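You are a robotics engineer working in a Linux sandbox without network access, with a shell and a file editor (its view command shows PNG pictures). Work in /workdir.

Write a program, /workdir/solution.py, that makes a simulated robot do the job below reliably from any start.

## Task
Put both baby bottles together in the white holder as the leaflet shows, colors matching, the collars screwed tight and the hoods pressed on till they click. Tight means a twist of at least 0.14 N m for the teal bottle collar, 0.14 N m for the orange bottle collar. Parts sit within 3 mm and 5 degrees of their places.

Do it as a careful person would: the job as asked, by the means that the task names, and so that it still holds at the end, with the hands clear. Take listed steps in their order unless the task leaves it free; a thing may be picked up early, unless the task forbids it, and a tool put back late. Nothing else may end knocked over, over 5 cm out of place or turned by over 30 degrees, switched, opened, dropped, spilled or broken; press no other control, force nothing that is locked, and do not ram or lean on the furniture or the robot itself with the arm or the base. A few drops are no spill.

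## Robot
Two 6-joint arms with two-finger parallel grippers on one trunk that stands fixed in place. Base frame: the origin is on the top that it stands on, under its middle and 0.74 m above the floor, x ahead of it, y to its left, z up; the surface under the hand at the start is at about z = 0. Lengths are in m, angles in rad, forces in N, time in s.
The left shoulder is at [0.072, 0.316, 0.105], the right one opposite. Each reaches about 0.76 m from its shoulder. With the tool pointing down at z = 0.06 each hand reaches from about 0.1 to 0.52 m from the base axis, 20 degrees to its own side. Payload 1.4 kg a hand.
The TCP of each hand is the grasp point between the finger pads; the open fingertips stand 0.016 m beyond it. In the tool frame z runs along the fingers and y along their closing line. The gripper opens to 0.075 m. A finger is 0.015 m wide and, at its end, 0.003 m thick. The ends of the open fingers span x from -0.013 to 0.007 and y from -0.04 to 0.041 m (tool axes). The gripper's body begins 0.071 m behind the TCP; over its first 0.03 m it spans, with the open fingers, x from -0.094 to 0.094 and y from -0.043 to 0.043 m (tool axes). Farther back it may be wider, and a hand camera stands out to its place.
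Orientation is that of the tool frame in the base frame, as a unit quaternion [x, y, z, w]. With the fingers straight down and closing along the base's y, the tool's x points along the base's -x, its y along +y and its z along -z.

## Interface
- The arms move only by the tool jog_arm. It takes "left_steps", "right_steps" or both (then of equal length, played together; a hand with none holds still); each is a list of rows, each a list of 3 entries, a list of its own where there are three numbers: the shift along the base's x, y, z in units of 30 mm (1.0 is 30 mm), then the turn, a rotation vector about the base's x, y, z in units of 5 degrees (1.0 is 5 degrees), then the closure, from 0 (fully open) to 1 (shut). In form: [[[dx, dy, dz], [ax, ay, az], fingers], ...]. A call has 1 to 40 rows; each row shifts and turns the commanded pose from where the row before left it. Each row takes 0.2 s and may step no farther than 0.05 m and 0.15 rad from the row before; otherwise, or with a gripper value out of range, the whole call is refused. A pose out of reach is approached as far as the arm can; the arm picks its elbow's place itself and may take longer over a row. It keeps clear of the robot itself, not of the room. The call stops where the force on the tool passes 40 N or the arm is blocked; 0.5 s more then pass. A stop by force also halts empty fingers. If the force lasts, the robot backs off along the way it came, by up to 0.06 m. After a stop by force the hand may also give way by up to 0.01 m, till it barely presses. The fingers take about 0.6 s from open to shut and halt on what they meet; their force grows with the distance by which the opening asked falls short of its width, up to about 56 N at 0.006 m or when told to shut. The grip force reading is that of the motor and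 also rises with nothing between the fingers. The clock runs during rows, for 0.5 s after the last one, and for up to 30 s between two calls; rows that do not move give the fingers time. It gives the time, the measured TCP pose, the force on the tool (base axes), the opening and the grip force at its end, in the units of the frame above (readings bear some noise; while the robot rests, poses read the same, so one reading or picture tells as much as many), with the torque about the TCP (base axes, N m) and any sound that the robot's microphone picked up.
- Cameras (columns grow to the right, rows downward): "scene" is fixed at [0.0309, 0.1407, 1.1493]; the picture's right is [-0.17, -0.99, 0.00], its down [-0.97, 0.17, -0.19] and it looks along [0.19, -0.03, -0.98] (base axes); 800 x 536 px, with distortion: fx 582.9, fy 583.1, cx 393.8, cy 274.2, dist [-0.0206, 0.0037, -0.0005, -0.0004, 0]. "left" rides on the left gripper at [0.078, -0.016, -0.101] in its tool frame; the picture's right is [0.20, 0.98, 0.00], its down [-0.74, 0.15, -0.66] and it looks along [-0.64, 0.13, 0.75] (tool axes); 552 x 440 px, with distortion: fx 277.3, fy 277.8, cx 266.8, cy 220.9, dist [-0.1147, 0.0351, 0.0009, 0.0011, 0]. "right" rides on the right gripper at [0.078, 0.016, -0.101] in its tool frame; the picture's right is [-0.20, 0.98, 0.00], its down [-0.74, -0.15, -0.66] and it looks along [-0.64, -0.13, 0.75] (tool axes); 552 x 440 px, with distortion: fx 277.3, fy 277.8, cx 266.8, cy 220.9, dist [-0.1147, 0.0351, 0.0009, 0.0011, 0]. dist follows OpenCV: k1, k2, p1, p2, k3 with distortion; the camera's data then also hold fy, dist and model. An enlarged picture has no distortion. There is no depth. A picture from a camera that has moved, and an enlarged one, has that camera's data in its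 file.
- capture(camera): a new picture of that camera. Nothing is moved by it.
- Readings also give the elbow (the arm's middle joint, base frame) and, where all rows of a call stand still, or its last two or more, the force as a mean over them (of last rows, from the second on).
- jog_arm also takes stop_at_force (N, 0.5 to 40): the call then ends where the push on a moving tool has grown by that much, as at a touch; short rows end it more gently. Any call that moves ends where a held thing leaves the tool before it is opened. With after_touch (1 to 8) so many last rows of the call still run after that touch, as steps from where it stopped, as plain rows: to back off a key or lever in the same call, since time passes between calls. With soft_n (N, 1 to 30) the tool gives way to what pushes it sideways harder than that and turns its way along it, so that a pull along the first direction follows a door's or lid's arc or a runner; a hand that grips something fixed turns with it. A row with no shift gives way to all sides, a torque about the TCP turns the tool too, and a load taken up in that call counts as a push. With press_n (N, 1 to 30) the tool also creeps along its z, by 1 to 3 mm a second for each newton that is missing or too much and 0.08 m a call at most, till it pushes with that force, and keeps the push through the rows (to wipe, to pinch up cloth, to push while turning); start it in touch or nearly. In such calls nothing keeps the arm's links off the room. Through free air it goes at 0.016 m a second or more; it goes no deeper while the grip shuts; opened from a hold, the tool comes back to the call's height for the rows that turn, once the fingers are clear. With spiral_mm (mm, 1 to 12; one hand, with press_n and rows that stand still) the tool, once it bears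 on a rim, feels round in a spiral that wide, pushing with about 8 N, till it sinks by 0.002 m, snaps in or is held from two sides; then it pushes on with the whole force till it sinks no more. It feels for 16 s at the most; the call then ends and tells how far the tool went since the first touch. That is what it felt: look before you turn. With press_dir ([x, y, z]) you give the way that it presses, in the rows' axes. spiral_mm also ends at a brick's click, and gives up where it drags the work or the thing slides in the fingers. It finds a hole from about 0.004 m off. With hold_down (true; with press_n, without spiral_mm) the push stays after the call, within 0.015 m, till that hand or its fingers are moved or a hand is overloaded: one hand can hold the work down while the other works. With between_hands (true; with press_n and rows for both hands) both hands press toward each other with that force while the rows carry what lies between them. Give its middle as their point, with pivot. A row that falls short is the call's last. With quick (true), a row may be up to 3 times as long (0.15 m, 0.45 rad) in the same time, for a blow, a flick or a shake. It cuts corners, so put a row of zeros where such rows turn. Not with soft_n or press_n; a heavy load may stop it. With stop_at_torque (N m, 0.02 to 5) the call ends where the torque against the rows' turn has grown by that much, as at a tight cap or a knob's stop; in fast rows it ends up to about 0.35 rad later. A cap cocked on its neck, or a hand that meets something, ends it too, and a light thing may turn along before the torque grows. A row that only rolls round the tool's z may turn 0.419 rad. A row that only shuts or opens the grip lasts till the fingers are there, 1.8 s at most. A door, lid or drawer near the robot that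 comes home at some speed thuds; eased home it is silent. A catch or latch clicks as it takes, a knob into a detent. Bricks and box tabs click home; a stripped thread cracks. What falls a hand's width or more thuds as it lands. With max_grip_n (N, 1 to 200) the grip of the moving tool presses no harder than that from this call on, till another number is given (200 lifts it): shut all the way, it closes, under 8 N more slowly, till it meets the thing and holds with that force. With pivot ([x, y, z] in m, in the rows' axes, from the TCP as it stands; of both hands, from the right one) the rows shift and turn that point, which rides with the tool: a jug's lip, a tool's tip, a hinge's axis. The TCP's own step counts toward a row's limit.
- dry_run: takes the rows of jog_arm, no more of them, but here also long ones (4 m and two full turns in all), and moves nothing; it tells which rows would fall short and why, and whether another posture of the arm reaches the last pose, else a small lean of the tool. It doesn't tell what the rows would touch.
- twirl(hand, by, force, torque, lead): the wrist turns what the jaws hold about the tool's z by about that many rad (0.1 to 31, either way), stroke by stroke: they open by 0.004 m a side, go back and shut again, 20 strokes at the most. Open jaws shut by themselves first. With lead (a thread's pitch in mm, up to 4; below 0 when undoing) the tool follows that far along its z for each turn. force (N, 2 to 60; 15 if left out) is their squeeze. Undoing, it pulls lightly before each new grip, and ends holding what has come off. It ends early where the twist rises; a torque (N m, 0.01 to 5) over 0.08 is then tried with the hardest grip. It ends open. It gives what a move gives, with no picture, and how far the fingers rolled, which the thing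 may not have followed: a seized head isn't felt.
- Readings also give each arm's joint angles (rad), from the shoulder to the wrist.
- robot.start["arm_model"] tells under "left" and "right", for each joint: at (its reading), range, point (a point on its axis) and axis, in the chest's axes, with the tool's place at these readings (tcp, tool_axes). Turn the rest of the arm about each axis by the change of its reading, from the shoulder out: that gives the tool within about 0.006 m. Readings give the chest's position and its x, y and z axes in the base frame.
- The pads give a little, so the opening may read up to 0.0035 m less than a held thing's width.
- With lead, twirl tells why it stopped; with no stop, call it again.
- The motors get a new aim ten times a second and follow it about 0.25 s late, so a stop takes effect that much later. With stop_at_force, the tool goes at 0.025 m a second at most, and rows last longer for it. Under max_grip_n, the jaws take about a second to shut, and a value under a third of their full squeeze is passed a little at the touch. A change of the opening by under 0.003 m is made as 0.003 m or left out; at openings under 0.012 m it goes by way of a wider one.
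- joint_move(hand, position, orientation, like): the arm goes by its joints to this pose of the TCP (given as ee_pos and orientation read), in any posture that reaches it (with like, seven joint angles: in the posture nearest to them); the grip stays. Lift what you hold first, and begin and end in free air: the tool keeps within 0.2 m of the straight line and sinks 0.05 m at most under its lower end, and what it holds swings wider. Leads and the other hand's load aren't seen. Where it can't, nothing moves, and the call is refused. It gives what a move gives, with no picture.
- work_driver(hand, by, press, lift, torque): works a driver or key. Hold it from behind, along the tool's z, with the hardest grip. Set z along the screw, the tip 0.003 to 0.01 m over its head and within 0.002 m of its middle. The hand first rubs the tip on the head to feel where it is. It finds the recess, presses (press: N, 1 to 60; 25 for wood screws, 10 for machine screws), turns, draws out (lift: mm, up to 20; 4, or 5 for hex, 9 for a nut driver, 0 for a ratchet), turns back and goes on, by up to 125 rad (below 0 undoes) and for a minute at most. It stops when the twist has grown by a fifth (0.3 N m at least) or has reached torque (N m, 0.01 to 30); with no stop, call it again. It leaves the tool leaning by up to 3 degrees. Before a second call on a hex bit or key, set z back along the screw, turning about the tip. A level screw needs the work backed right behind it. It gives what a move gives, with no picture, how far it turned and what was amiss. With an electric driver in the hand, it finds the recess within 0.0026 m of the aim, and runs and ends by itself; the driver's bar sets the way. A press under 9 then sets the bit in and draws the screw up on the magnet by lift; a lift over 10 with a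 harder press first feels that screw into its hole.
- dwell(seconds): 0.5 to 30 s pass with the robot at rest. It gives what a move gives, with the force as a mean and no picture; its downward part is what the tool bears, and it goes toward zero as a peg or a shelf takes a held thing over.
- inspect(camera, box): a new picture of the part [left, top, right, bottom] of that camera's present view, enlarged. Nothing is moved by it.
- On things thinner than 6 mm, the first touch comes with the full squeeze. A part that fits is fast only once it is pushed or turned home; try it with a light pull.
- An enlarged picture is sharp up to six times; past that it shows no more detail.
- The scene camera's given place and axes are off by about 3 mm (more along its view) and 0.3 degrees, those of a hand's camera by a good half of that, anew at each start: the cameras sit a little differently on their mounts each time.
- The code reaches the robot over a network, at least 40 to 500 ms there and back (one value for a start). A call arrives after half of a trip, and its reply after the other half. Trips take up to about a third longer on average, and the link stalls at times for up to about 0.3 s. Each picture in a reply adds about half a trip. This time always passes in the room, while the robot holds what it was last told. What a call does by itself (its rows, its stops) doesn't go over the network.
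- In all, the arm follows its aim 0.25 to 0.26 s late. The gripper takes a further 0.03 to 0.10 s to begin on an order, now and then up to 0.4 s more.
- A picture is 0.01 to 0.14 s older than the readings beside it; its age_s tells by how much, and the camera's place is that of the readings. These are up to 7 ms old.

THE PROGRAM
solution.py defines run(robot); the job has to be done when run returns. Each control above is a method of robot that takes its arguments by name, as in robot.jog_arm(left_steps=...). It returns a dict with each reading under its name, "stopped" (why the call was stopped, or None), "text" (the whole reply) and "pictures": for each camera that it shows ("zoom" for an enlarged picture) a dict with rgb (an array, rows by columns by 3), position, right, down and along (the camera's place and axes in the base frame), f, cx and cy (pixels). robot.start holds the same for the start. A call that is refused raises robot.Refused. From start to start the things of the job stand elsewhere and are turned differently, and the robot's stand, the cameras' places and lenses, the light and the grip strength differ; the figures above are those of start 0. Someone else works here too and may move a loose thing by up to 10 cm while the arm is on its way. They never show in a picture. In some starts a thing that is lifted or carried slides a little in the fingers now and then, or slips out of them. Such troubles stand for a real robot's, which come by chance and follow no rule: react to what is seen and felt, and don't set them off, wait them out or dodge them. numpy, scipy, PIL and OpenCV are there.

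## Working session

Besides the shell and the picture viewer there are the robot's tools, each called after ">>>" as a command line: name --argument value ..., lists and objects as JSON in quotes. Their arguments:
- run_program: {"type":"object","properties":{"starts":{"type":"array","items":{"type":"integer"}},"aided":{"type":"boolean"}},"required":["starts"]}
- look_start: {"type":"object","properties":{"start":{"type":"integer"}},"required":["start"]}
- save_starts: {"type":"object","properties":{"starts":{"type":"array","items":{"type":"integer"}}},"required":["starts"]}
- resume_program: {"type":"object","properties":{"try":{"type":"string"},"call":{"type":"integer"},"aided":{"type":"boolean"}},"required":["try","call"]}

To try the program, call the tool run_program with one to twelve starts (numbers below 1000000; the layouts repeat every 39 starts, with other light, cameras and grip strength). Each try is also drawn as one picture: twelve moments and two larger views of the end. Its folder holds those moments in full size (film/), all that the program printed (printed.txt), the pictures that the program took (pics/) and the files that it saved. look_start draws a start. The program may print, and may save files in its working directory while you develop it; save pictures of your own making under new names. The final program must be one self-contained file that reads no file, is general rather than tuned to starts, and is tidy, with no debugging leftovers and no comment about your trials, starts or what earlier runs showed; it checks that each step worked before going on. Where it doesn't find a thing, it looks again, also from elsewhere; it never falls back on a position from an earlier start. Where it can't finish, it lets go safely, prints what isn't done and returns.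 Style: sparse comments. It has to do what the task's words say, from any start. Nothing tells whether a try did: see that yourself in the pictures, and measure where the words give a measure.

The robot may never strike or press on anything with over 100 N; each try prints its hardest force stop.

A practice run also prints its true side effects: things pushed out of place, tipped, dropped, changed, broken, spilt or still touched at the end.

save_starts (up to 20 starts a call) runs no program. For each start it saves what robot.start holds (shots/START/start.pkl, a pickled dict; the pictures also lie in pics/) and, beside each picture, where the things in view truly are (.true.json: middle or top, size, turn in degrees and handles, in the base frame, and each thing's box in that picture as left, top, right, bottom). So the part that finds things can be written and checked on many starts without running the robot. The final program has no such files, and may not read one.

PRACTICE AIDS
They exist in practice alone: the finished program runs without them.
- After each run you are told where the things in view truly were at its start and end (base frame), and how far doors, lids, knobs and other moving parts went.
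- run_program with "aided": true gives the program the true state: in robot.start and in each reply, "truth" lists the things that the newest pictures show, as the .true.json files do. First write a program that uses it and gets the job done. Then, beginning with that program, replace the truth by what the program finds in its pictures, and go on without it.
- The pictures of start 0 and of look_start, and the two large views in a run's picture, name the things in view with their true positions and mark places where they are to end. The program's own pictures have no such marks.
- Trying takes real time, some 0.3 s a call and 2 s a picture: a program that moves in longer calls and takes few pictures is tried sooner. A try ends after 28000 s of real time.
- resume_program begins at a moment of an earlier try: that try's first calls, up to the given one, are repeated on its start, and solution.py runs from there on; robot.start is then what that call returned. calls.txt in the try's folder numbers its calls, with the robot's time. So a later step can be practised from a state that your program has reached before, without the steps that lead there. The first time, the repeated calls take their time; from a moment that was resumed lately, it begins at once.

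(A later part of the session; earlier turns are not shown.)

```bash
cd /workdir && cat src/kin.py src/vis.py
```

```text
import numpy as np
import cv2
from scipy.spatial.transform import Rotation as Rot

UP = np.array([0.0, 0.0, 1.0])


def unit(v):
    v = np.asarray(v, float)
    return v / np.maximum(np.linalg.norm(v, axis=-1, keepdims=True), 1e-12)


def rot(v):
    return Rot.from_rotvec(v).as_matrix()


def rotvec(R):
    return Rot.from_matrix(R).as_rotvec()


def pose(R, p):
    T = np.zeros(np.broadcast_shapes(np.shape(R)[:-2], np.shape(p)[:-1]) + (4, 4))
    T[..., :3, :3], T[..., :3, 3], T[..., 3, 3] = R, p, 1
    return T


def inv(T):
    return pose(T[:3, :3].T, -T[:3, :3].T @ T[:3, 3])


def tool_axes(heading, tilt=0.0):
    """Closing line level; the fingers lean from straight down toward the heading."""
    return rot(np.multiply.outer(heading, UP)) @ rot(np.multiply.outer(tilt, [0, -1, 0])) @ np.diag([-1.0, 1.0, -1.0])


class Kin:
    UPPER, FORE, BEND, WRIST, HAND, CRANK = 0.264, 0.25224, 0.24017, 0.074, 0.1663, 0.044
    LO = np.array([-2.583, -1.536, 0.035, -1.536, 0.035, -2.059])
    HI = np.array([3.019, 2.059, 3.054, 1.536, 3.107, 2.059])

    def __init__(self, side):
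        self.s = 1.0 if side == 'right' else -1.0
        self.base = np.array([0.06, -0.3 * self.s, 0.105])

    def chain(self, q):
        """Joint points, joint axes and tool pose for joint angles q (..., 6)."""
        q = np.asarray(q, float)
        a = self.s * q[..., 0]
        zero = np.zeros_like(a)
        out = np.stack([np.cos(a), np.sin(a), zero], -1)
        lat = np.stack([-np.sin(a), np.cos(a), zero], -1)
        ray = lambda t: out * np.sin(t)[..., None] + UP * np.cos(t)[..., None]
        sh = self.base + 0.02 * out
        el = sh + self.UPPER * ray(q[..., 1])
        w4 = el + self.FORE * ray(q[..., 1] + q[..., 2] - self.BEND)
        phi = q[..., 1] + q[..., 2] + q[..., 3]
        d, n = ray(phi), ray(phi + np.pi / 2)
        w5 = w4 + self.WRIST * d
        b = (self.s * (q[..., 4] - np.pi / 2))[..., None]
        z = d * np.cos(b) - lat * np.sin(b)
        y0 = lat * np.cos(b) + d * np.sin(b)
        c = (self.s * q[..., 5])[..., None]
        x = n * np.cos(c) + y0 * np.sin(c)
        R = np.stack([x, np.cross(z, x), z], -1)
        p = w5 + self.HAND * z + self.CRANK * x
        points = np.stack([self.base + 0 * sh, sh, el, w4, w5, w5], -2)
        axes = np.stack([self.s * UP + 0 * sh, lat, lat, lat, self.s * n, self.s * z], -2)
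        return points, axes, R, p

    def fk(self, q):
        return pose(*self.chain(q)[2:])

    def ik(self, R, p):
        """Joint angles (..., 6) with the elbow up, and the margin to the nearest limit."""
        R, p = np.asarray(R, float), np.asarray(p, float)
        x, z = R[..., 0], R[..., 2]
        w = p - self.HAND * z - self.CRANK * x - self.base
        a = np.arctan2(w[..., 1], w[..., 0])
        zero = np.zeros_like(a)
        out = np.stack([np.cos(a), np.sin(a), zero], -1)
        lat = np.stack([-np.sin(a), np.cos(a), zero], -1)
        dot = lambda u, v: np.sum(u * v, -1)
        b = -np.arcsin(np.clip(dot(z, lat), -1, 1))
        phi = (np.arctan2(dot(z, out), z[..., 2] + zero) + 0.8) % (2 * np.pi) - 0.8
        d = out * np.sin(phi)[..., None] + UP * np.cos(phi)[..., None]
        n = out * np.cos(phi)[..., None] - UP * np.sin(phi)[..., None]
        y0 = lat * np.cos(b)[..., None] + d * np.sin(b)[..., None]
        c = np.arctan2(dot(x, y0), dot(x, n))
        r = dot(w, out) - 0.02 - self.WRIST * np.sin(phi)
        h = w[..., 2] - self.WRIST * np.cos(phi)
        cos = (r * r + h * h - self.UPPER ** 2 - self.FORE ** 2) / (2 * self.UPPER * self.FORE)
        e = np.arccos(np.clip(cos, -1, 1))
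        q2 = np.arctan2(r, h) - np.arctan2(self.FORE * np.sin(e), self.UPPER + self.FORE * np.cos(e))
        q3 = e + self.BEND
        q = np.stack([self.s * a, q2, q3, phi - q2 - q3, np.pi / 2 + self.s * b, self.s * c], -1)
        margin = np.minimum(q - self.LO, self.HI - q).min(-1)
        return q, np.minimum(margin, np.where(np.abs(cos) < 1, e - 0.3, -1.0))


TINT = np.array([[-.7, .7, .2], [-.75, .45, .45], [.7, 0, -.7], [-.65, 0, .75], [0, .3, .95], [-.4, .2, .9], [0, 0, 0]])
GREEN, TEAL, ORANGE, BLUE, WHITE, CREAM, SHADE = range(7)
EITHER = np.array([0, 0, 0, 0, 0, 0.3, 1], np.float32)


def twist(x):
    return pose(rot(x[3:]), x[:3])


def untwist(T):
    return np.r_[T[:3, 3], rotvec(T[:3, :3])]


def carry(T, P):
    return np.asarray(P) @ T[:3, :3].T + T[:3, 3]


class View:
    """An undistorted picture with its camera."""
    HUE = 0.8

    def __init__(self, pic):
        self.rgb, self.f, self.c = pic['rgb'], pic['f'], np.array([pic['cx'], pic['cy']])
        self.h, self.w = self.rgb.shape[:2]
        self.k = pic.get('dist')
        if self.k is not None:
            K = lambda fy: np.array([[self.f, 0, self.c[0]], [0, fy, self.c[1]], [0, 0, 1]])
            self.rgb = cv2.undistort(self.rgb, K(pic['fy']), np.asarray(self.k, float), None, K(self.f))
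        u, _, vt = np.linalg.svd(np.stack([pic['right'], pic['down'], pic['along']], 1))
        self.T = pose(u @ vt, pic['position'])
        self.blurs = {}

    def logs(self, sigma):
        """The logarithm of the blurred picture; the last few are kept."""
        image = self.blurs.pop(sigma, None)
        if image is None:
            self.blurs = dict(list(self.blurs.items())[-2:])
            image = self.rgb.astype(np.float32)
            cv2.GaussianBlur(image, (0, 0), sigma, image)
            image += 12
            cv2.log(image, image)
        self.blurs[sigma] = image
        return image

    def contrast(self, d, tint):
        """How strongly colour steps d (..., 3) speak for an edge of the tint; cream and shade may step either way."""
        either = np.maximum(EITHER[tint] * np.linalg.norm(d, axis=-1), (tint == CREAM) * self.HUE * np.abs(d[..., 0] - d[..., 2]))
        return np.maximum(np.sum(d * TINT[tint].astype(np.float32), -1), either - 0.03)

    def edginess(self, uv, n, tint, blur):
        step = sample(self.logs(blur), uv - 1.3 * blur * n) - sample(self.logs(blur), uv + 1.3 * blur * n)
        r = np.clip(self.contrast(step, tint), 0, None) * self.inside(uv)
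        return r / (r + 0.15)

    def pixel(self, C):
        return self.f * C[..., :2] / np.maximum(C[..., 2:], 1e-3) + self.c

    def distort(self, uv):
        r2 = np.minimum(np.sum((uv - self.c) ** 2, -1, keepdims=True) / self.f ** 2, 2)
        return uv if self.k is None else self.c + (uv - self.c) * (1 + self.k[0] * r2 + self.k[1] * r2 ** 2)

    def project(self, P):
        return self.pixel(carry(inv(self.T), P))

    def inside(self, uv, edge=2):
        return (uv[..., 0] > edge) & (uv[..., 0] < self.w - 1 - edge) & (uv[..., 1] > edge) & (uv[..., 1] < self.h - 1 - edge)

    def at_height(self, uv, z):
        d = np.concatenate([(np.asarray(uv, float) - self.c) / self.f, np.ones(np.shape(uv)[:-1] + (1,))], -1) @ self.T[:3, :3].T
        return self.T[:3, 3] + d * ((z - self.T[2, 3]) / d[..., 2:])


def sample(image, uv):
    uv = uv.astype(np.float32)
    return cv2.remap(image, uv[..., 0], uv[..., 1], cv2.INTER_LINEAR, borderMode=cv2.BORDER_REPLICATE)


def circle_edge(r, z, tint, sign=1, n=48, centre=(0, 0)):
    """Edge samples: point, tangent, direction away from the tinted side, tint."""
    a = (np.arange(n) + 0.5) * 2 * np.pi / n
    out = np.stack([np.cos(a), np.sin(a), 0 * a], 1)
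    return np.c_[r * out + [centre[0], centre[1], z], np.cross(UP, out), sign * out, np.full(n, tint)]


def line_edge(a, b, out, tint, n):
    a, b = np.asarray(a, float), np.asarray(b, float)
    t = ((np.arange(n) + 0.5) / n)[:, None]
    return np.c_[a + (b - a) * t, np.tile(np.r_[unit(b - a), out, tint], (n, 1))]


class Holder:
    HALF, TOP, HOLE, RING, BORE = (0.0996, 0.0476), 0.032, 0.052, 0.0377, 0.0305

    def edges(self, eye):
        (a, b), z = self.HALF, self.TOP
        E = []
        for x, tint in ((-self.HOLE, TEAL), (self.HOLE, ORANGE)):
            E += [circle_edge(self.RING, z, tint, 1, 48, (x, 0)), circle_edge(self.BORE, z, tint, -1, 32, (x, 0))]
        for s in (-1, 1):
            if s * eye[1] < b:
                E.append(line_edge([-a, s * b, z], [a, s * b, z], [0, s, 0], WHITE, 40))
            if s * eye[0] < a:
                E.append(line_edge([s * a, -b, z], [s * a, b, z], [s, 0, 0], WHITE, 20))
        return np.vstack(E)

    def hides(self, eye, P, reach, grow):
        """Whether the points lie below the top and behind or inside the block."""
        d = P - eye
        ta, tb = (np.array([[-self.HALF[0], -self.HALF[1], 0], [*self.HALF, self.TOP + grow]])[:, None] - eye) / (d + 1e-12)
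        return np.minimum(ta, tb).max(1) < np.minimum(np.maximum(ta, tb).min(1), reach)


class Lathe:
    """A solid of revolution; profile, rings (r, z, tint, side of the tint) and the creases seen from close by in mm."""

    def __init__(self, profile, tint, rings=(), creases=()):
        P = np.array(profile, float) / 1000
        self.P = np.vstack([[0, P[0, 1]], P, [0, P[-1, 1]]])
        self.step = np.diff(self.P, axis=0)
        self.normal = unit(self.step[:, ::-1] * [1, -1])
        self.tint = np.broadcast_to(tint, len(self.step))
        self.rings, self.radius, self.height = rings, P[:, 0].max(), P[-1, 1]
        self.close = [(r, z, SHADE, 0) for r, z in creases] + [ring for ring in rings if ring[3]]

    def hides(self, eye, P, reach=1.0, grow=0.0):
        """Whether the rays from the eye to P, times reach, pass through the solid."""
        d = (P - eye)[:, None]
        keep = self.step[:, 1] > 0
        (r, z), (dr, dz) = self.P[:-1][keep].T, self.step[keep].T
        rise = np.where(np.abs(d[..., 2]) < 1e-9, 1e-9, d[..., 2])
        ta, tb = (z - eye[2]) / rise, (z + dz - eye[2]) / rise
        lo, hi = np.maximum(np.minimum(ta, tb), 0), np.minimum(np.maximum(ta, tb), np.reshape(reach, (-1, 1)))
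        r0, r1 = r + grow + dr / dz * (eye[2] - z), dr / dz * rise
        a, b, c = np.sum(d[..., :2] ** 2, -1) - r1 ** 2, d[..., :2] @ eye[:2] - r0 * r1, eye[:2] @ eye[:2] - r0 ** 2
        mid = np.clip(-b / np.where(np.abs(a) < 1e-12, 1e-12, a), lo, hi)
        least = np.minimum.reduce([(a * t + 2 * b) * t + c for t in (lo, hi, mid)])
        return ((least < 0) & (lo < hi)).any(1)

    def edges(self, eye):
        E, rho, phi = [], np.hypot(*eye[:2]) + 1e-9, np.arctan2(eye[1], eye[0])
        facing = lambda C, n: n[0] * np.sum((eye - C[:, :3]) * C[:, 6:9], 1) + n[1] * (eye[2] - C[:, 2]) > 0
        for i in range(1, len(self.step)):
            (r, z), na, nb = self.P[i], self.normal[i - 1], self.normal[i]
            if na[0] * nb[1] - na[1] * nb[0] > 0:
                C = circle_edge(r, z, min(self.tint[i - 1:i + 1]), 1, int(r / 0.0005) + 8)
                C = C[facing(C, na) != facing(C, nb)]
                C[:, 6:9] = unit(C[:, 6:9] * (na + nb)[0] + UP * (na + nb)[1])
                E.append(C)
            if nb[0] > 0 and abs(cos := (r - nb[1] * (eye[2] - z) / nb[0]) / rho) < 1:
                for a in (phi - np.arccos(cos), phi + np.arccos(cos)):
                    spun = lambda p: [p[0] * np.cos(a), p[0] * np.sin(a), p[1]]
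                    n = int(np.linalg.norm(self.step[i]) / 0.003) + 1
                    E.append(line_edge(spun(self.P[i]), spun(self.P[i + 1]), spun(nb), self.tint[i], n))
        E = np.vstack(E)
        ray = unit(E[:, :3] - eye)
        out = unit(np.cross(ray, E[:, 3:6]))
        out *= np.sign(np.sum(out * E[:, 6:9], 1))[:, None]
        E = [E[~self.hides(eye, E[:, :3] + 0.0004 * out, 3.0)]]
        for r, z, tint, side in self.close if np.linalg.norm(eye) < 0.35 else self.rings:
            C = circle_edge(r / 1000, z / 1000, tint, -1, int(r * (2 if tint != SHADE else 1)) + 8)
            if side:
                C = C[np.sum(C[:, 6:9] * unit(C[:, :3] - eye), 1) > 0.2]
                C[:, 6:9] = -side * UP
            E.append(C[~self.hides(eye, C[:, :3] + 0.0015 * unit(eye - C[:, :3]))])
        return np.vstack(E)


def image_edges(view, E, T):
    """Pixel, outward normal and camera point of edge samples E of a body at T in the camera frame."""
    C = carry(T, E[:, :3])
    uv = view.pixel(C)
    t = unit(view.pixel(C + 1e-4 * E[:, 3:6] @ T[:3, :3].T) - uv)
    n = np.stack([t[:, 1], -t[:, 0]], 1)
    away = view.pixel(C + 1e-4 * E[:, 6:9] @ T[:3, :3].T) - uv
    return uv, n * np.where(np.sum(n * away, 1) < 0, -1, 1)[:, None], C


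def responses(view, uv, n, tint, step, half):
    """Edge strength along each normal at offsets -half..half steps."""
    sigma = 1 if step < 1.5 else 2 ** round(np.log2(step * 0.6))
    s = np.arange(-half - 4, half + 5) * step
    t = np.stack([-n[:, 1], n[:, 0]], 1) * 1.5 * step
    line = uv[:, None] + n[:, None] * s[None, :, None]
    col = sum(np.exp(sample(view.logs(sigma), line + k * t[:, None])) for k in (-1, 0, 1)) / 3
    d = 2 * (col[:, 3:-5] - col[:, 5:-3]) / (col[:, :-8] + col[:, 8:])
    return view.contrast(d, tint[:, None]) * view.inside(line[:, 4:-4])


def find_edges(view, uv, n, tint, step, half):
    """Offset in pixels of the likeliest edge on each normal, and its weight."""
    r = responses(view, uv, n, tint, step, half)
    k = np.arange(-half, half + 1)
    peak = np.zeros_like(r, bool)
    peak[:, 1:-1] = (r[:, 1:-1] >= r[:, :-2]) & (r[:, 1:-1] > r[:, 2:])
    strength = np.clip(r, 0, None) ** 2
    strength = strength / (strength + 0.12 ** 2)
    i = np.clip(np.argmax(peak * strength * np.exp(-(k / half) ** 2), 1), 1, 2 * half - 1)
    rows = np.arange(len(r))
    lo, mid, hi = r[rows, i - 1], r[rows, i], r[rows, i + 1]
    shift = np.clip(0.5 * (lo - hi) / np.minimum(lo - 2 * mid + hi, -1e-6), -0.5, 0.5)
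    return (k[i] + shift) * step, peak[rows, i] * strength[rows, i]


def edge_jacobian(view, C, n, T):
    """Change of the normal offsets with a small twist of the body in its own frame."""
    g = np.c_[n, -np.sum(n * C[:, :2], 1) / C[:, 2]] * (view.f / C[:, 2:]) @ T[:3, :3]
    return np.c_[g, np.cross(carry(inv(T), C), g)]


def search(view, E, T, cov, rng, keep=3):
    """The poses near T, within its covariance, whose outline best follows the picture's edges."""
    E = E[::len(E) // 130 + 1]
    uv, n, C = image_edges(view, E, T)
    val, vec = np.linalg.eigh(cov)
    root = vec * np.sqrt(np.clip(val, 0, None))
    _, reach, axes = np.linalg.svd(edge_jacobian(view, C, n, T) @ root / np.sqrt(len(E)), full_matrices=False)
    blur = float(np.clip(2 ** np.round(np.log2(reach[0] / 3 + 1e-3)), 1, 8))
    active = reach > blur / 2
    Z = rng.normal(0, 1.3, (1500, 6)) * active
    for _ in range(3):
        X = Z @ axes @ root.T
        P = view.pixel(carry(T, E[:, :3] @ np.swapaxes(rot(X[:, 3:]), 1, 2) + X[:, None, :3]))
        score = view.edginess(P, n, E[:, 9].astype(int), blur).mean(1) - 0.002 * np.sum(Z ** 2, 1)
        best = []
        for _ in range(keep):
            best.append(np.argmax(score))
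            score[np.linalg.norm((Z - Z[best[-1]]) * reach, axis=1) < 2 * blur] -= 1
        Z = np.repeat(Z[best], 150, 0)
        Z += rng.normal(0, 1, Z.shape) * np.minimum(blur / (reach + 1e-6), 0.7) * (np.arange(len(Z)) % 150 > 0)[:, None]
        blur = max(blur / 2, 1.0)
    return X[best]


class Fit:
    """Pose of a shape in the camera frame from a prior (T, cov), with what the picture alone says about it."""

    def __init__(self, view, shape, T, cov, hidden, rng):
        self.view, self.shape, self.prior, self.cov, self.hidden = view, shape, T, cov + np.eye(6) * 1e-10, hidden
        self.T, self.quality, self.seen, self.surprise = T, 0.0, 0.0, 0.0
        E, share = self.visible(T)
        if len(E) >= 15:
            tries = [self.refine(x) for x in search(view, E, T, cov, rng)]
            self.T, self.quality, self.seen, self.surprise, self.info = max(tries, key=lambda t: t[1] * t[2] - 0.002 * t[3])

    def visible(self, T):
        E = self.shape.edges(inv(T)[:3, 3])
        C = carry(T, E[:, :3])
        good = self.view.inside(self.view.pixel(C), 4) & (C[:, 2] > 0.02) & ~self.hidden(carry(self.view.T, C))
        return E[good], good.mean()

    def refine(self, x):
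        stiff = np.linalg.inv(self.cov)
        for i, step in enumerate((2, 2, 1.4, 1, 1)):
            T = self.prior @ twist(x)
            if i in (0, 2):
                E, share = self.visible(T)
            if len(E) < 15:
                return T, 0.0, share, 0.0, np.zeros((6, 6))
            uv, n, C = image_edges(self.view, E, T)
            d, w = find_edges(self.view, uv, n, E[:, 9].astype(int), step, 4)
            J, dx = edge_jacobian(self.view, C, n, T), np.zeros(6)
            for scale in (2, 1.4, 1, 1):
                weight = w / (1 + ((d - J @ dx) / (1.3 * step * scale)) ** 2) ** 2
                info = J.T @ (J * weight[:, None]) / 1.5
                dx = np.linalg.solve(info + stiff, J.T @ (weight * d) / 1.5 - stiff @ x)
            x = untwist(twist(x) @ twist(dx))
        quality = np.mean(np.minimum(2 * w, 1) * (np.abs(d - J @ dx) < 1.5))
        return self.prior @ twist(x), quality, share, x @ stiff @ x, info

    def tempered(self, prior, noise):
        """Log evidence, pose and covariance under another prior, allowing for errors of that covariance in what the picture says."""
        damp = np.linalg.inv(np.eye(6) + self.info @ noise)
        pull, info = damp @ (np.linalg.inv(self.cov) + self.info) @ untwist(inv(self.prior) @ self.T), damp @ self.info
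        cov = np.linalg.solve(np.eye(6) + prior @ info, prior)
        evidence = (pull @ cov @ pull - np.linalg.slogdet(np.eye(6) + prior @ info)[1]) / 2
        return evidence, self.prior @ twist(cov @ pull), (cov + cov.T) / 2
```

```bash
cd /workdir && cat src/arm.py src/cal.py src/parts.py
```

```text
def adjoint(T):
    R, (x, y, z) = T[:3, :3], T[:3, 3]
    A = np.zeros((6, 6))
    A[:3, :3] = A[3:, 3:] = R
    A[:3, 3:] = np.array([[0, -z, y], [z, 0, -x], [-y, x, 0]]) @ R
    return A


def shifted(T, d):
    return pose(T[..., :3, :3], T[..., :3, 3] + d)


def lifted(T, z):
    return shifted(T, np.multiply.outer(z, UP))


def standing(p):
    return pose(np.eye(3), p)


def gap(A, B):
    return np.linalg.norm(A[:3, 3] - B[:3, 3]), np.linalg.norm(rotvec(A[:3, :3] @ B[:3, :3].T))


class Block:
    """A box or a round post (half sizes r, r, h) to keep clear of."""

    def __init__(self, T, half, round=False):
        self.T, self.half, self.round = T, np.asarray(half, float), round
        self.back, self.reach = inv(T), np.linalg.norm(self.half)

    def corners(self):
        return carry(self.T, np.mgrid[-1:2:2, -1:2:2, -1:2:2].reshape(3, -1).T * self.half)

    def distance(self, P):
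        L = np.abs(carry(self.back, P))
        if self.round:
            d = np.stack([np.hypot(L[..., 0], L[..., 1]) - self.half[0], L[..., 2] - self.half[2]], -1)
        else:
            d = L - self.half
        return np.linalg.norm(np.maximum(d, 0), axis=-1) + np.minimum(d.max(-1), 0)


def post(x, y, r, top):
    return Block(standing([x, y, 0]), [r, r, top], True)


def rod(a, b, r):
    a, b = np.asarray(a, float), np.asarray(b, float)
    return Block(pose(frame_along(b - a), (a + b) / 2), [r, r, np.linalg.norm(b - a) / 2], True)


def frame_along(z):
    """Axes with the given z and a level y."""
    z = unit(z)
    y = np.cross(UP, z) if abs(z[2]) < 0.8 else np.cross(z, [1, 0, 0])
    return np.stack([np.cross(unit(y), z), unit(y), z], 1)


# Balls (x, y beyond the pad, z, radius) that cover a finger, and the rest of the hand.
FINGER = np.array([(3.5, 1.5, 12.5, 3.5), (-3, 1.5, 12.5, 3.5), (3, 2, 5, 4), (-4, 2, 5, 4), (-10, 2, 4, 4),
                   (2, 3, -4, 5), (-8, 3, -4, 5), (-17, 3, -6, 5), (0, 6, -16, 7), (-14, 6, -16, 7), (-28, 6, -20, 7),
                   (-3, 9, -30, 10), (-22, 9, -30, 10), (-42, 9, -35, 10), (-6, 14, -48, 14), (-32, 14, -48, 14),
                   (-58, 14, -50, 14), (-82, 14, -57, 13)]) / 1000
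PALM = np.array([(x, y, -76, 16) for x in (-7, -32, -57, -82) for y in (-29, 0, 29)] +
                [(-44, 0, -108, 34), (-44, 0, -140, 33), (-44, 0, -175, 32), (-85, 0, -98, 20)]) / 1000
STALK = np.array([(0, 3, -117, 12), (22, 7, -116, 12), (44, 11, -114, 12), (64, 14, -112, 12), (87, 17, -110, 22)]) / 1000
FIXTURES = [post(0, 0, 0.057, 0.13), rod([0, 0, 0.1], [-0.2, 0, 0.55], 0.035)]
for _y in (-0.3, 0.3):
    FIXTURES += [post(0.06, _y, 0.052, 0.15), Block(standing([0.06, _y, 0]), [0.038, 0.102, 0.022])]


class Arm:
    """One arm, with a model of how its true pose differs from its readings."""
    DEG, STIFF = np.pi / 180, np.array([330, 330, 330, 12, 12, 12])
    MEAN = np.r_[0, 0, 0, np.array([0, -0.5, 0, 0, 0, 0, 0, 0, 0, 0.16, 0.16, 0.5, 0.5]) * DEG]
    SIGMA = np.r_[0.006, 0.006, 0.005, np.array([0.5, 0.8, 0.4, 0.7, 0.8, 1.0, 2.5, 3, 2.5, 0.06, 0.08, 0.4, 0.6]) * DEG]

    def __init__(self, side):
        self.side, self.kin = side, Kin(side)
        self.error = self.MEAN.copy()
        self.closure, self.opening = 0.0, 0.075

    def sag(self, q, error):
        P, A, R, p = self.kin.chain(q)
        masses = [(1.2, (P[..., 1, :] + P[..., 2, :]) / 2), (1.0, (P[..., 2, :] + P[..., 3, :]) / 2),
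                  (0.45, (P[..., 3, :] + P[..., 4, :]) / 2), (1.0, p + R @ [-0.042, 0, -0.113])]
        dq = np.zeros(np.shape(q)) + error[6:12]
        for j in range(1, 5):
            moment = sum(m * (c - P[..., j, :]) for m, c in masses[j - 1:])
            dq[..., j] += error[11 + j] * 9.81 * np.sum(A[..., j, :] * np.cross(UP, moment), -1)
        return dq

    def footing(self, error):
        return standing(self.kin.base) @ twist(error[:6]) @ standing(-self.kin.base)

    def true(self, q, error=None):
        error = self.error if error is None else error
        return self.footing(error) @ self.kin.fk(q + self.sag(q, error))

    def jacobian(self, q):
        back = inv(self.true(q))
        return np.stack([untwist(back @ self.true(q, self.error + d)) / 1e-4 for d in np.eye(16) * 1e-4], 1)

    def solve(self, T):
        """Joint readings that truly put the tool at T (..., 4, 4), and their margin to limits and singularities."""
        T = inv(self.footing(self.error)) @ T
        true, margin = self.kin.ik(T[..., :3, :3], T[..., :3, 3])
        q = true - self.sag(true - self.error[6:12], self.error)
        return q, np.where(margin < -0.2, margin, self.freedom(q))

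    def levers(self, q):
        """Torque on each joint from a newton that pushes the tool upward."""
        P, A, _, p = self.kin.chain(q)
        return np.cross(A, p[..., None, :] - P)[..., 2]

    def leaning(self, q, force):
        """The aim at which the soft joints, held at q, push down with that force."""
        return q - force * self.levers(q) / self.STIFF

    def freedom(self, q):
        P = self.kin.chain(q)[0]
        out = np.sum((P[..., 4, :2] - P[..., 0, :2]) * unit(P[..., 1, :2] - P[..., 0, :2]), -1)
        lo, hi = np.maximum(self.kin.LO, [-2.2, -9, 0.5, -9, 0.25, -9]), np.minimum(self.kin.HI, [2.2, 9, 9, 9, 2.89, 9])
        return np.minimum(np.minimum(q - lo, hi - q).min(-1), (out - 0.06) * 4)

    def hand_balls(self, opening):
        fingers = FINGER + [0, opening / 2, 0, 0]
        return np.vstack([fingers, fingers * [1, -1, 1, 1], PALM, STALK * [1, self.kin.s, 1, 1]])

    def balls(self, q, opening=None, load=None):
        """Centres (..., n, 3) and radii of balls that cover the links, the hand and a load (balls in tool axes)."""
        P, A, R, p = self.kin.chain(q + self.sag(q, self.error))
        sh, el, w4, w5 = (P[..., i, :] for i in range(1, 5))
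        knee = el + 0.045 * np.cross(unit(w4 - el), A[..., 1, :])
        links = [(sh + (el - sh) * t, 0.045) for t in (0.25, 0.5, 0.75)] + [(el, 0.055), (knee, 0.05)]
        links += [(knee + (w4 - knee) * t, 0.04) for t in (0.2, 0.4, 0.6, 0.8)]
        links += [(w4, 0.047), (w5 - 0.055 * self.kin.s * A[..., 4, :], 0.045)]
        hand = self.hand_balls(self.opening if opening is None else opening)
        if load is not None:
            hand = np.vstack([hand, load])
        C = np.concatenate([np.stack([c for c, _ in links], -2), p[..., None, :] + hand[:, :3] @ np.swapaxes(R, -1, -2)], -2)
        return carry(self.footing(self.error), C), np.r_[[r for _, r in links], hand[:, 3]]


LINKS = 11
SHY = 0.012  # The controller keeps the hand this far from the robot's body.


def clearance(arm, Q, blocks, other=None, opening=None, load=None, tips=1, floor=0.0):
    """Least distance, up to 0.05 m, of the arm at each of Q (n, 6) from the blocks, the table and both arms."""
    C, r = arm.balls(Q, opening, load)
    D = C[..., 2] - r - floor
    D[:, :3] = 0.05
    fingers = np.s_[:, LINKS:LINKS + 2 * len(FINGER)]
    D[fingers] = D[fingers] * tips + 0.004 * (tips - 1)
    D = np.minimum(D, 0.05)
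    for b in blocks + FIXTURES:
        R = r + SHY * (b in FIXTURES) * (np.arange(len(r)) >= LINKS)
        near = np.linalg.norm(C - b.T[:3, 3], axis=-1) < b.reach + R + 0.05
        if np.allclose(b.T[:2, 3], arm.kin.base[:2]):
            near[:, :4] = False
        if near.any():
            D[near] = np.minimum(D[near], b.distance(C[near]) - np.broadcast_to(R, near.shape)[near])
    D = D.min(1)
    free = np.r_[LINKS:LINKS + 2 * len(FINGER) + 12, LINKS + 2 * len(FINGER) + len(PALM):len(r)]
    own = np.linalg.norm(C[:, free, None] - C[:, None, :9], axis=-1) - r[free, None] - r[:9]
    D = np.minimum(D, own.min((1, 2)) + 0.004)
    if other is not None:
        O, s = other
        for c, radius in zip(O, s):
            near = np.linalg.norm(C[:, [3, 7, 9, LINKS]] - c, axis=-1).min(1) < 0.3
            if near.any():
                D[near] = np.minimum(D[near], (np.linalg.norm(C[near] - c, axis=-1) - r).min(1) - radius - 0.008)
    return D


LEVER = np.array([0.45, 0.45, 0.4, 0.27, 0.2, 0.13])


def between(a, b, step=0.02):
    n = int(np.linalg.norm((b - a) * LEVER) / step) + 1
    return a + (b - a) * np.linspace(0, 1, n + 1)[:, None]


def find_route(arm, start, goal, room, rng, margin=0.02):
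    """Joint waypoints from start to goal that keep the margin, or less only close to the ends; None if there are none."""
    ends = np.array([start, goal])
    tight, cramped = room(ends) - 0.003, arm.freedom(ends) - 0.01

    def ok(Q):
        away = np.linalg.norm((Q[:, None] - ends) * LEVER, axis=-1)
        need = np.minimum(margin, (tight + 0.25 * np.maximum(away - 0.02, 0)).min(1))
        return (room(Q) >= need) & (arm.freedom(Q) >= np.minimum(0.02, (cramped + 0.2 * away).min(1)))

    def clear(a, b):
        return ok(between(a, b)).all()

    def grow(tree, target):
        i = int(np.argmin(np.linalg.norm((np.array([q for q, _ in tree]) - target) * LEVER, axis=1)))
        Q = between(tree[i][0], target)
        good = ok(Q)
        n = len(Q) if good.all() else int(np.argmin(good))
        for k in sorted({*range(5, n, 5), n - 1} if n > 1 else ()):
            tree.append((Q[k], i))
            i = len(tree) - 1
        return n == len(Q), n > 1

    def trace(tree):
        i, out = len(tree) - 1, []
        while i is not None:
            out.append(tree[i][0])
            i = tree[i][1]
        return out

    if clear(start, goal):
        return [start, goal]
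    trees = [[(start, None)], [(goal, None)]]
    for i in range(500):
        a, b = trees[i % 2], trees[1 - i % 2]
        target = start + (goal - start) * rng.uniform(0, 1) + rng.normal(0, 0.2 + i / 400, 6) - [0, 0.25, 0.25, 0, 0, 0]
        if grow(a, np.clip(target, arm.kin.LO, arm.kin.HI))[1] and grow(b, a[-1][0])[0]:
            path = trace(trees[0])[::-1] + trace(trees[1])
            out, k = [start], 0
            while k < len(path) - 1:
                k = next((j for j in range(len(path) - 1, k + 1, -1) if clear(path[k], path[j])), k + 1)
                out.append(path[k])
            return out
    return None


def spread(*sigmas):
    """Covariance of a twist from three lengths in mm and three angles in degrees."""
    return np.diag((np.array(sigmas) * np.repeat([1e-3, np.pi / 180], 3)) ** 2)


def loose(T, mm=3.0, height=1.0, turn=3.0, lean=0.5, round=True):
    """Covariance of a thing at T that rests on something: unsure mainly along the table."""
    A = np.kron(np.eye(2), T[:3, :3].T)
    cov = A @ spread(mm, mm, height, lean, lean, turn) @ A.T
    if round:
        cov[5], cov[:, 5] = 0, 0
    return cov


def seen_from(T, cov):
    """A covariance in the frame in which T is given, in the frame of T."""
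    A = adjoint(inv(T))
    return A @ cov @ A.T


class Calibration:
    """Kalman filter over the errors of both arms and all cameras, with the holder as the target."""
    SLOT = {'left': slice(0, 22), 'right': slice(22, 44), 'scene': slice(44, 50)}
    NOISE = spread(0.35, 0.35, 0.35, 0.1, 0.1, 0.1)

    def __init__(self, arms, mounts):
        self.arms, self.mounts = arms, mounts
        hand = np.r_[Arm.SIGMA ** 2, np.diag(spread(1.7, 1.7, 2.5, 0.2, 0.2, 0.2))]
        self.x = np.r_[Arm.MEAN, np.zeros(6), Arm.MEAN, np.zeros(15)]
        self.P = np.diag(np.r_[hand, hand, np.diag(spread(3, 3, 6, 0.3, 0.3, 0.3)), np.zeros(3)])

    def camera(self, name, q, x=None):
        e = (self.x if x is None else x)[self.SLOT[name]]
        mount = self.mounts[name] @ twist(e[-6:])
        return mount if name == 'scene' else self.arms[name].true(q, e[:16]) @ mount

    def holder(self, x=None):
        x = self.x if x is None else x
        return pose(rot([0, 0, x[52]]), [x[50], x[51], 0])

    def loosen(self, mm, T=None):
        """The holder may have shifted by so much, from T if that is given."""
        self.P[50:, 50:] += np.diag(np.array([1e-3, 1e-3, 5e-3]) * mm) ** 2
        if T is not None:
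            self.x[50:] = T[0, 3], T[1, 3], np.arctan2(T[1, 0], T[0, 0])

    def expect(self, name, q, x=None):
        """The holder in the camera frame and how it changes with the state."""
        x = self.x if x is None else x
        view = lambda x: inv(self.camera(name, q, x)) @ self.holder(x)
        T, J = view(x), np.zeros((6, len(x)))
        for i in np.r_[self.SLOT[name], 50:53]:
            J[:, i] = untwist(inv(T) @ view(x + 1e-5 * np.eye(len(x))[i])) / 1e-5
        return T, J

    def prior(self, name, q):
        T, J = self.expect(name, q)
        return T, J @ self.P @ J.T + seen_from(T, self.NOISE)

    def doubt(self, name, q):
        """Covariance of the camera's pose, in its own frame."""
        T, J = self.expect(name, q)
        return seen_from(inv(T), J[:, :50] @ self.P[:50, :50] @ J[:, :50].T) + self.NOISE

    def update(self, name, q, T, info):
        """Take in a sighting of the holder, unless it contradicts the others."""
        noise = 2 * np.linalg.inv(info + np.eye(6)) + seen_from(T, self.NOISE)
        x = self.x
        for _ in range(3):
            guess, J = self.expect(name, q, x)
            miss = untwist(inv(guess) @ T) + J @ (x - self.x)
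            S = J @ self.P @ J.T + noise
            gain = self.P @ J.T @ np.linalg.inv(S)
            x = self.x + gain @ miss
        self.surprise = miss @ np.linalg.solve(S, miss)
        if self.surprise > 45:
            return False
        self.x, self.P = x, self.P - gain @ S @ gain.T
        for side, arm in self.arms.items():
            arm.error = self.x[self.SLOT[side]][:16]
        return True


def bottle_shape(h, tint):
    profile = [(25, 0), (28, 3), (28, h - 41.3), (28.1, h - 41.2), (28.1, h - 25.4), (28, h - 25.3), (21.3, h - 15.5), (21.3, h)]
    return Lathe(profile, [WHITE] * 4 + [tint] + [WHITE] * 4, [(28.1, h - 41.2, tint, 1), (28.1, h - 25.4, tint, -1)])


def vent_shape(h):
    return Lathe([(3, 0), (5, 2), (5, h - 41), (17.4, h - 20), (17.4, h - 11), (21, h - 11), (21, h - 8), (10, h - 8), (10, h)], BLUE)


def teat_shape():
    return Lathe([(21, 0), (21, 3), (17.2, 3), (15.3, 15), (6.2, 25.4), (6.1, 34.2), (3.8, 38)], CREAM, [], [(21, 3), (17.2, 3)])


def collar_shape(tint):
    profile = [(27.7, 0), (27.7, 11), (25.1, 11), (25.1, 17), (23.6, 20)]
    return Lathe(profile, tint, [(17.2, 20, tint, 0)], [(23, 0), (27.7, 11), (25.1, 11), (23.6, 20), (17.2, 20)])


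def hood_shape(tint):
    return Lathe([(28, 0), (28, 18.3), (17.2, 44), (13.4, 48)], tint)


class Squashed:
    """A shape squeezed along its y."""

    def __init__(self, shape, ratio):
        self.shape, self.scale = shape, np.array([1, ratio, 1])

    def edges(self, eye):
        return self.shape.edges(eye / self.scale) * np.r_[self.scale, self.scale, 1 / self.scale, 1]


class Part:
    """A part with its pose and that pose's covariance: in the base frame, or in the frame of the tool that holds it."""

    # Holds, the proper one first: height (below zero: from the top), how far out on the fingers, width there,
    # and the angle by which the closing line is askew, as between a vent's cone and its rim.
    HOLDS = {'bottle': [(-0.033, 0.002, 0.056), (0.025, 0.002, 0.056)], 'teat': [(0.015, 0.008, 0.033), (0.031, 0.01, 0.0165)],
             'vent': [(-0.0095, 0.004, 0.042), (-0.05, 0.009, 0.01), (0.022, 0.012, 0.01)]
             + [(-0.02, 0.005, 0.04, skew) for skew in (0.55, -0.55, 0.8, -0.8)],
             'collar': [(0.012, 0.008, 0.056)], 'hood': [(0.014, 0.008, 0.056)]}

    def __init__(self, name, kind, shape):
        self.name, self.kind, self.shape = name, kind, shape
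        self.tint, self.holds = shape.tint[0], self.HOLDS[kind]
        self.squeeze, self.give = {'teat': (7, 0.005), 'hood': (10, 0.002)}.get(kind, (20, 0))
        self.vague = {'teat': (0.003, 2.5), 'hood': (0.003, 2.0), 'collar': (0.0012, 1.0)}.get(kind, (0.002, 1.0))
        self.T = self.cov = self.hand = self.last = None
        self.seated, self.members, self.refuted, self.failed = False, [self], [], []
        self.use(self.holds[0])

    def use(self, hold):
        self.level, self.tip, self.width, self.skew = (hold[0] % self.shape.height, *hold[1:], 0.0)[:4]
        self.span = min(self.width + 0.02, 0.075)

    def looks(self):
        return Squashed(self.shape, 1 - self.give / self.width) if self.hand else self.shape

    def spread(self, *sigmas):
        """Covariance of shifts, and of turns about the place of the grip."""
        return seen_from(standing(-self.level * UP), spread(*sigmas, 0))

    def grasp(self, heading, tilt):
        """Tool poses in the part's frame."""
        R = rot([self.skew, 0, 0]) @ tool_axes(0.0, tilt)
        return placed(0, 0, heading) @ pose(R, [0, 0.01 * self.skew, self.level] - self.tip * R[:, 2])

    def attitudes(self):
        """The ways in which the part can lie on the table, the usual one first."""
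        slant = np.degrees(np.arctan2(self.shape.height - 0.013, 0.016))
        tilts = {'bottle': (0, 90), 'vent': (slant,), 'teat': (0, 115), 'collar': (0, 180, 90), 'hood': (0, 180, 113)}[self.kind]
        return [self.on_table(R) for R in rot(np.radians(tilts)[:, None] * [0, 1, 0])]

    def rests(self):
        """The attitudes from which the part can be picked up for use."""
        return [T[:3, :3] for T in self.attitudes() if T[2, 2] > -0.9 and (self.kind != 'collar' or T[2, 2] > 0.9)]

    def on_table(self, R):
        return pose(R, -R @ (self.level * UP) * [1, 1, 0] - (self.outline() @ R[2]).min() * UP)

    def rest(self, T):
        self.T, self.hand = pose(frame_along(T[:3, 2]), T[:3, 3]), None

    def lose(self, T):
        self.last, self.T, self.hand = carry(T, self.level * UP), None, None

    def refute(self):
        self.refuted.append((carry(self.T, self.level * UP), self.T[:3, 2]))
        self.lose(self.T)

    def headroom(self, T):
        """How far the fingers must rise from their grip to pass over the part at T."""
        return carry(T, self.outline())[:, 2].max() - carry(T, self.level * UP)[2] + 0.03

    def outline(self):
        return np.vstack([circle_edge(r, z, 0, n=14)[:, :3] for r, z in self.shape.P[1:-1]])

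    def blocks(self):
        P, out = self.shape.P, []
        cuts = {'vent': (0, self.shape.height - 0.04), 'teat': (0, 0.004, 0.024), 'hood': (0, 0.032)}.get(self.kind, (0,))
        for lo, hi in zip(cuts, cuts[1:] + (self.shape.height,)):
            r = np.interp(np.linspace(lo + 1e-4, hi - 1e-4, 50), P[1:-1, 1], P[1:-1, 0]).max()
            out.append(Block(self.T @ standing([0, 0, (lo + hi) / 2]), [r, r, (hi - lo) / 2], True))
        return out

    def balls(self):
        """Balls in the part's frame that roughly fill it."""
        P, out = self.shape.P, []
        for z in np.arange(0.006, self.shape.height, 0.012):
            r = np.interp(np.linspace(z - 0.006, z + 0.006, 9), P[1:-1, 1], P[1:-1, 0]).max()
            turns = np.arange(8) * np.pi / 4 if r > 0.01 else [0]
            out += [[max(r - 0.007, 0) * np.cos(a), max(r - 0.007, 0) * np.sin(a), z, 0.007] for a in turns]
        return np.array(out)


class Stack:
    """A hole of the holder, the parts that belong there, and the heights of those that are in place."""
    FLOOR, PITCH, TRAVEL = 0.006, 0.003, 0.006
    hand = None

    def __init__(self, colour, tint, size, x, height):
        self.colour, self.x, self.level = colour, x, height / 1000
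        self.parts = [Part(f'{size} bottle', 'bottle', bottle_shape(height, tint)), Part(f'{size} vent', 'vent', vent_shape(height + 1)),
                      Part('teat', 'teat', teat_shape()), Part(f'{colour} collar', 'collar', collar_shape(tint)),
                      Part(f'{colour} hood', 'hood', hood_shape(tint))]
        self.members, self.fast, self.T, self.cov = {}, set(), None, None
        self.turned, self.running = 0.0, None

    def height(self, part):
        """Where the part comes to rest before it is screwed or pressed."""
        return {'bottle': 0, 'vent': 0.01, 'teat': self.level + 0.003, 'collar': self.level - 0.005, 'hood': self.level + 0.001}[part.kind]

    def above(self, z):
        return standing(carry(self.T, self.level * UP) + (z - self.level) * UP)

    def rest(self, T):
        self.T = T
        for part, z in self.members.items():
            part.T = T @ standing(z * UP)

    def add(self, part):
        if not self.members:
            self.T = part.T
        part.seated, part.failed, self.members[part] = True, [], self.height(part)
        self.steady()

    def steady(self):
        """Take the stack to stand upright under its rim, as it does when left alone."""
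        self.rest(standing([*self.above(0)[:2, 3], self.FLOOR]))
        self.cov = loose(self.T, 1.5, 0.5, 0, 0.4)

    def looks(self):
        return self

    def outline(self):
        P = np.vstack([part.outline() + z * UP for part, z in self.members.items()])
        return P[P[:, 2] > self.level - 0.05]

    def edges(self, eye):
        out = []
        for part, z in self.members.items():
            E = part.shape.edges(eye - z * UP) + np.r_[z * UP, np.zeros(7)]
            for other, h in self.members.items():
                if other is not part:
                    E = E[~other.shape.hides(eye - h * UP, E[:, :3] - h * UP, 0.985, 0.0005)]
            out.append(E)
        return np.vstack(out)
```

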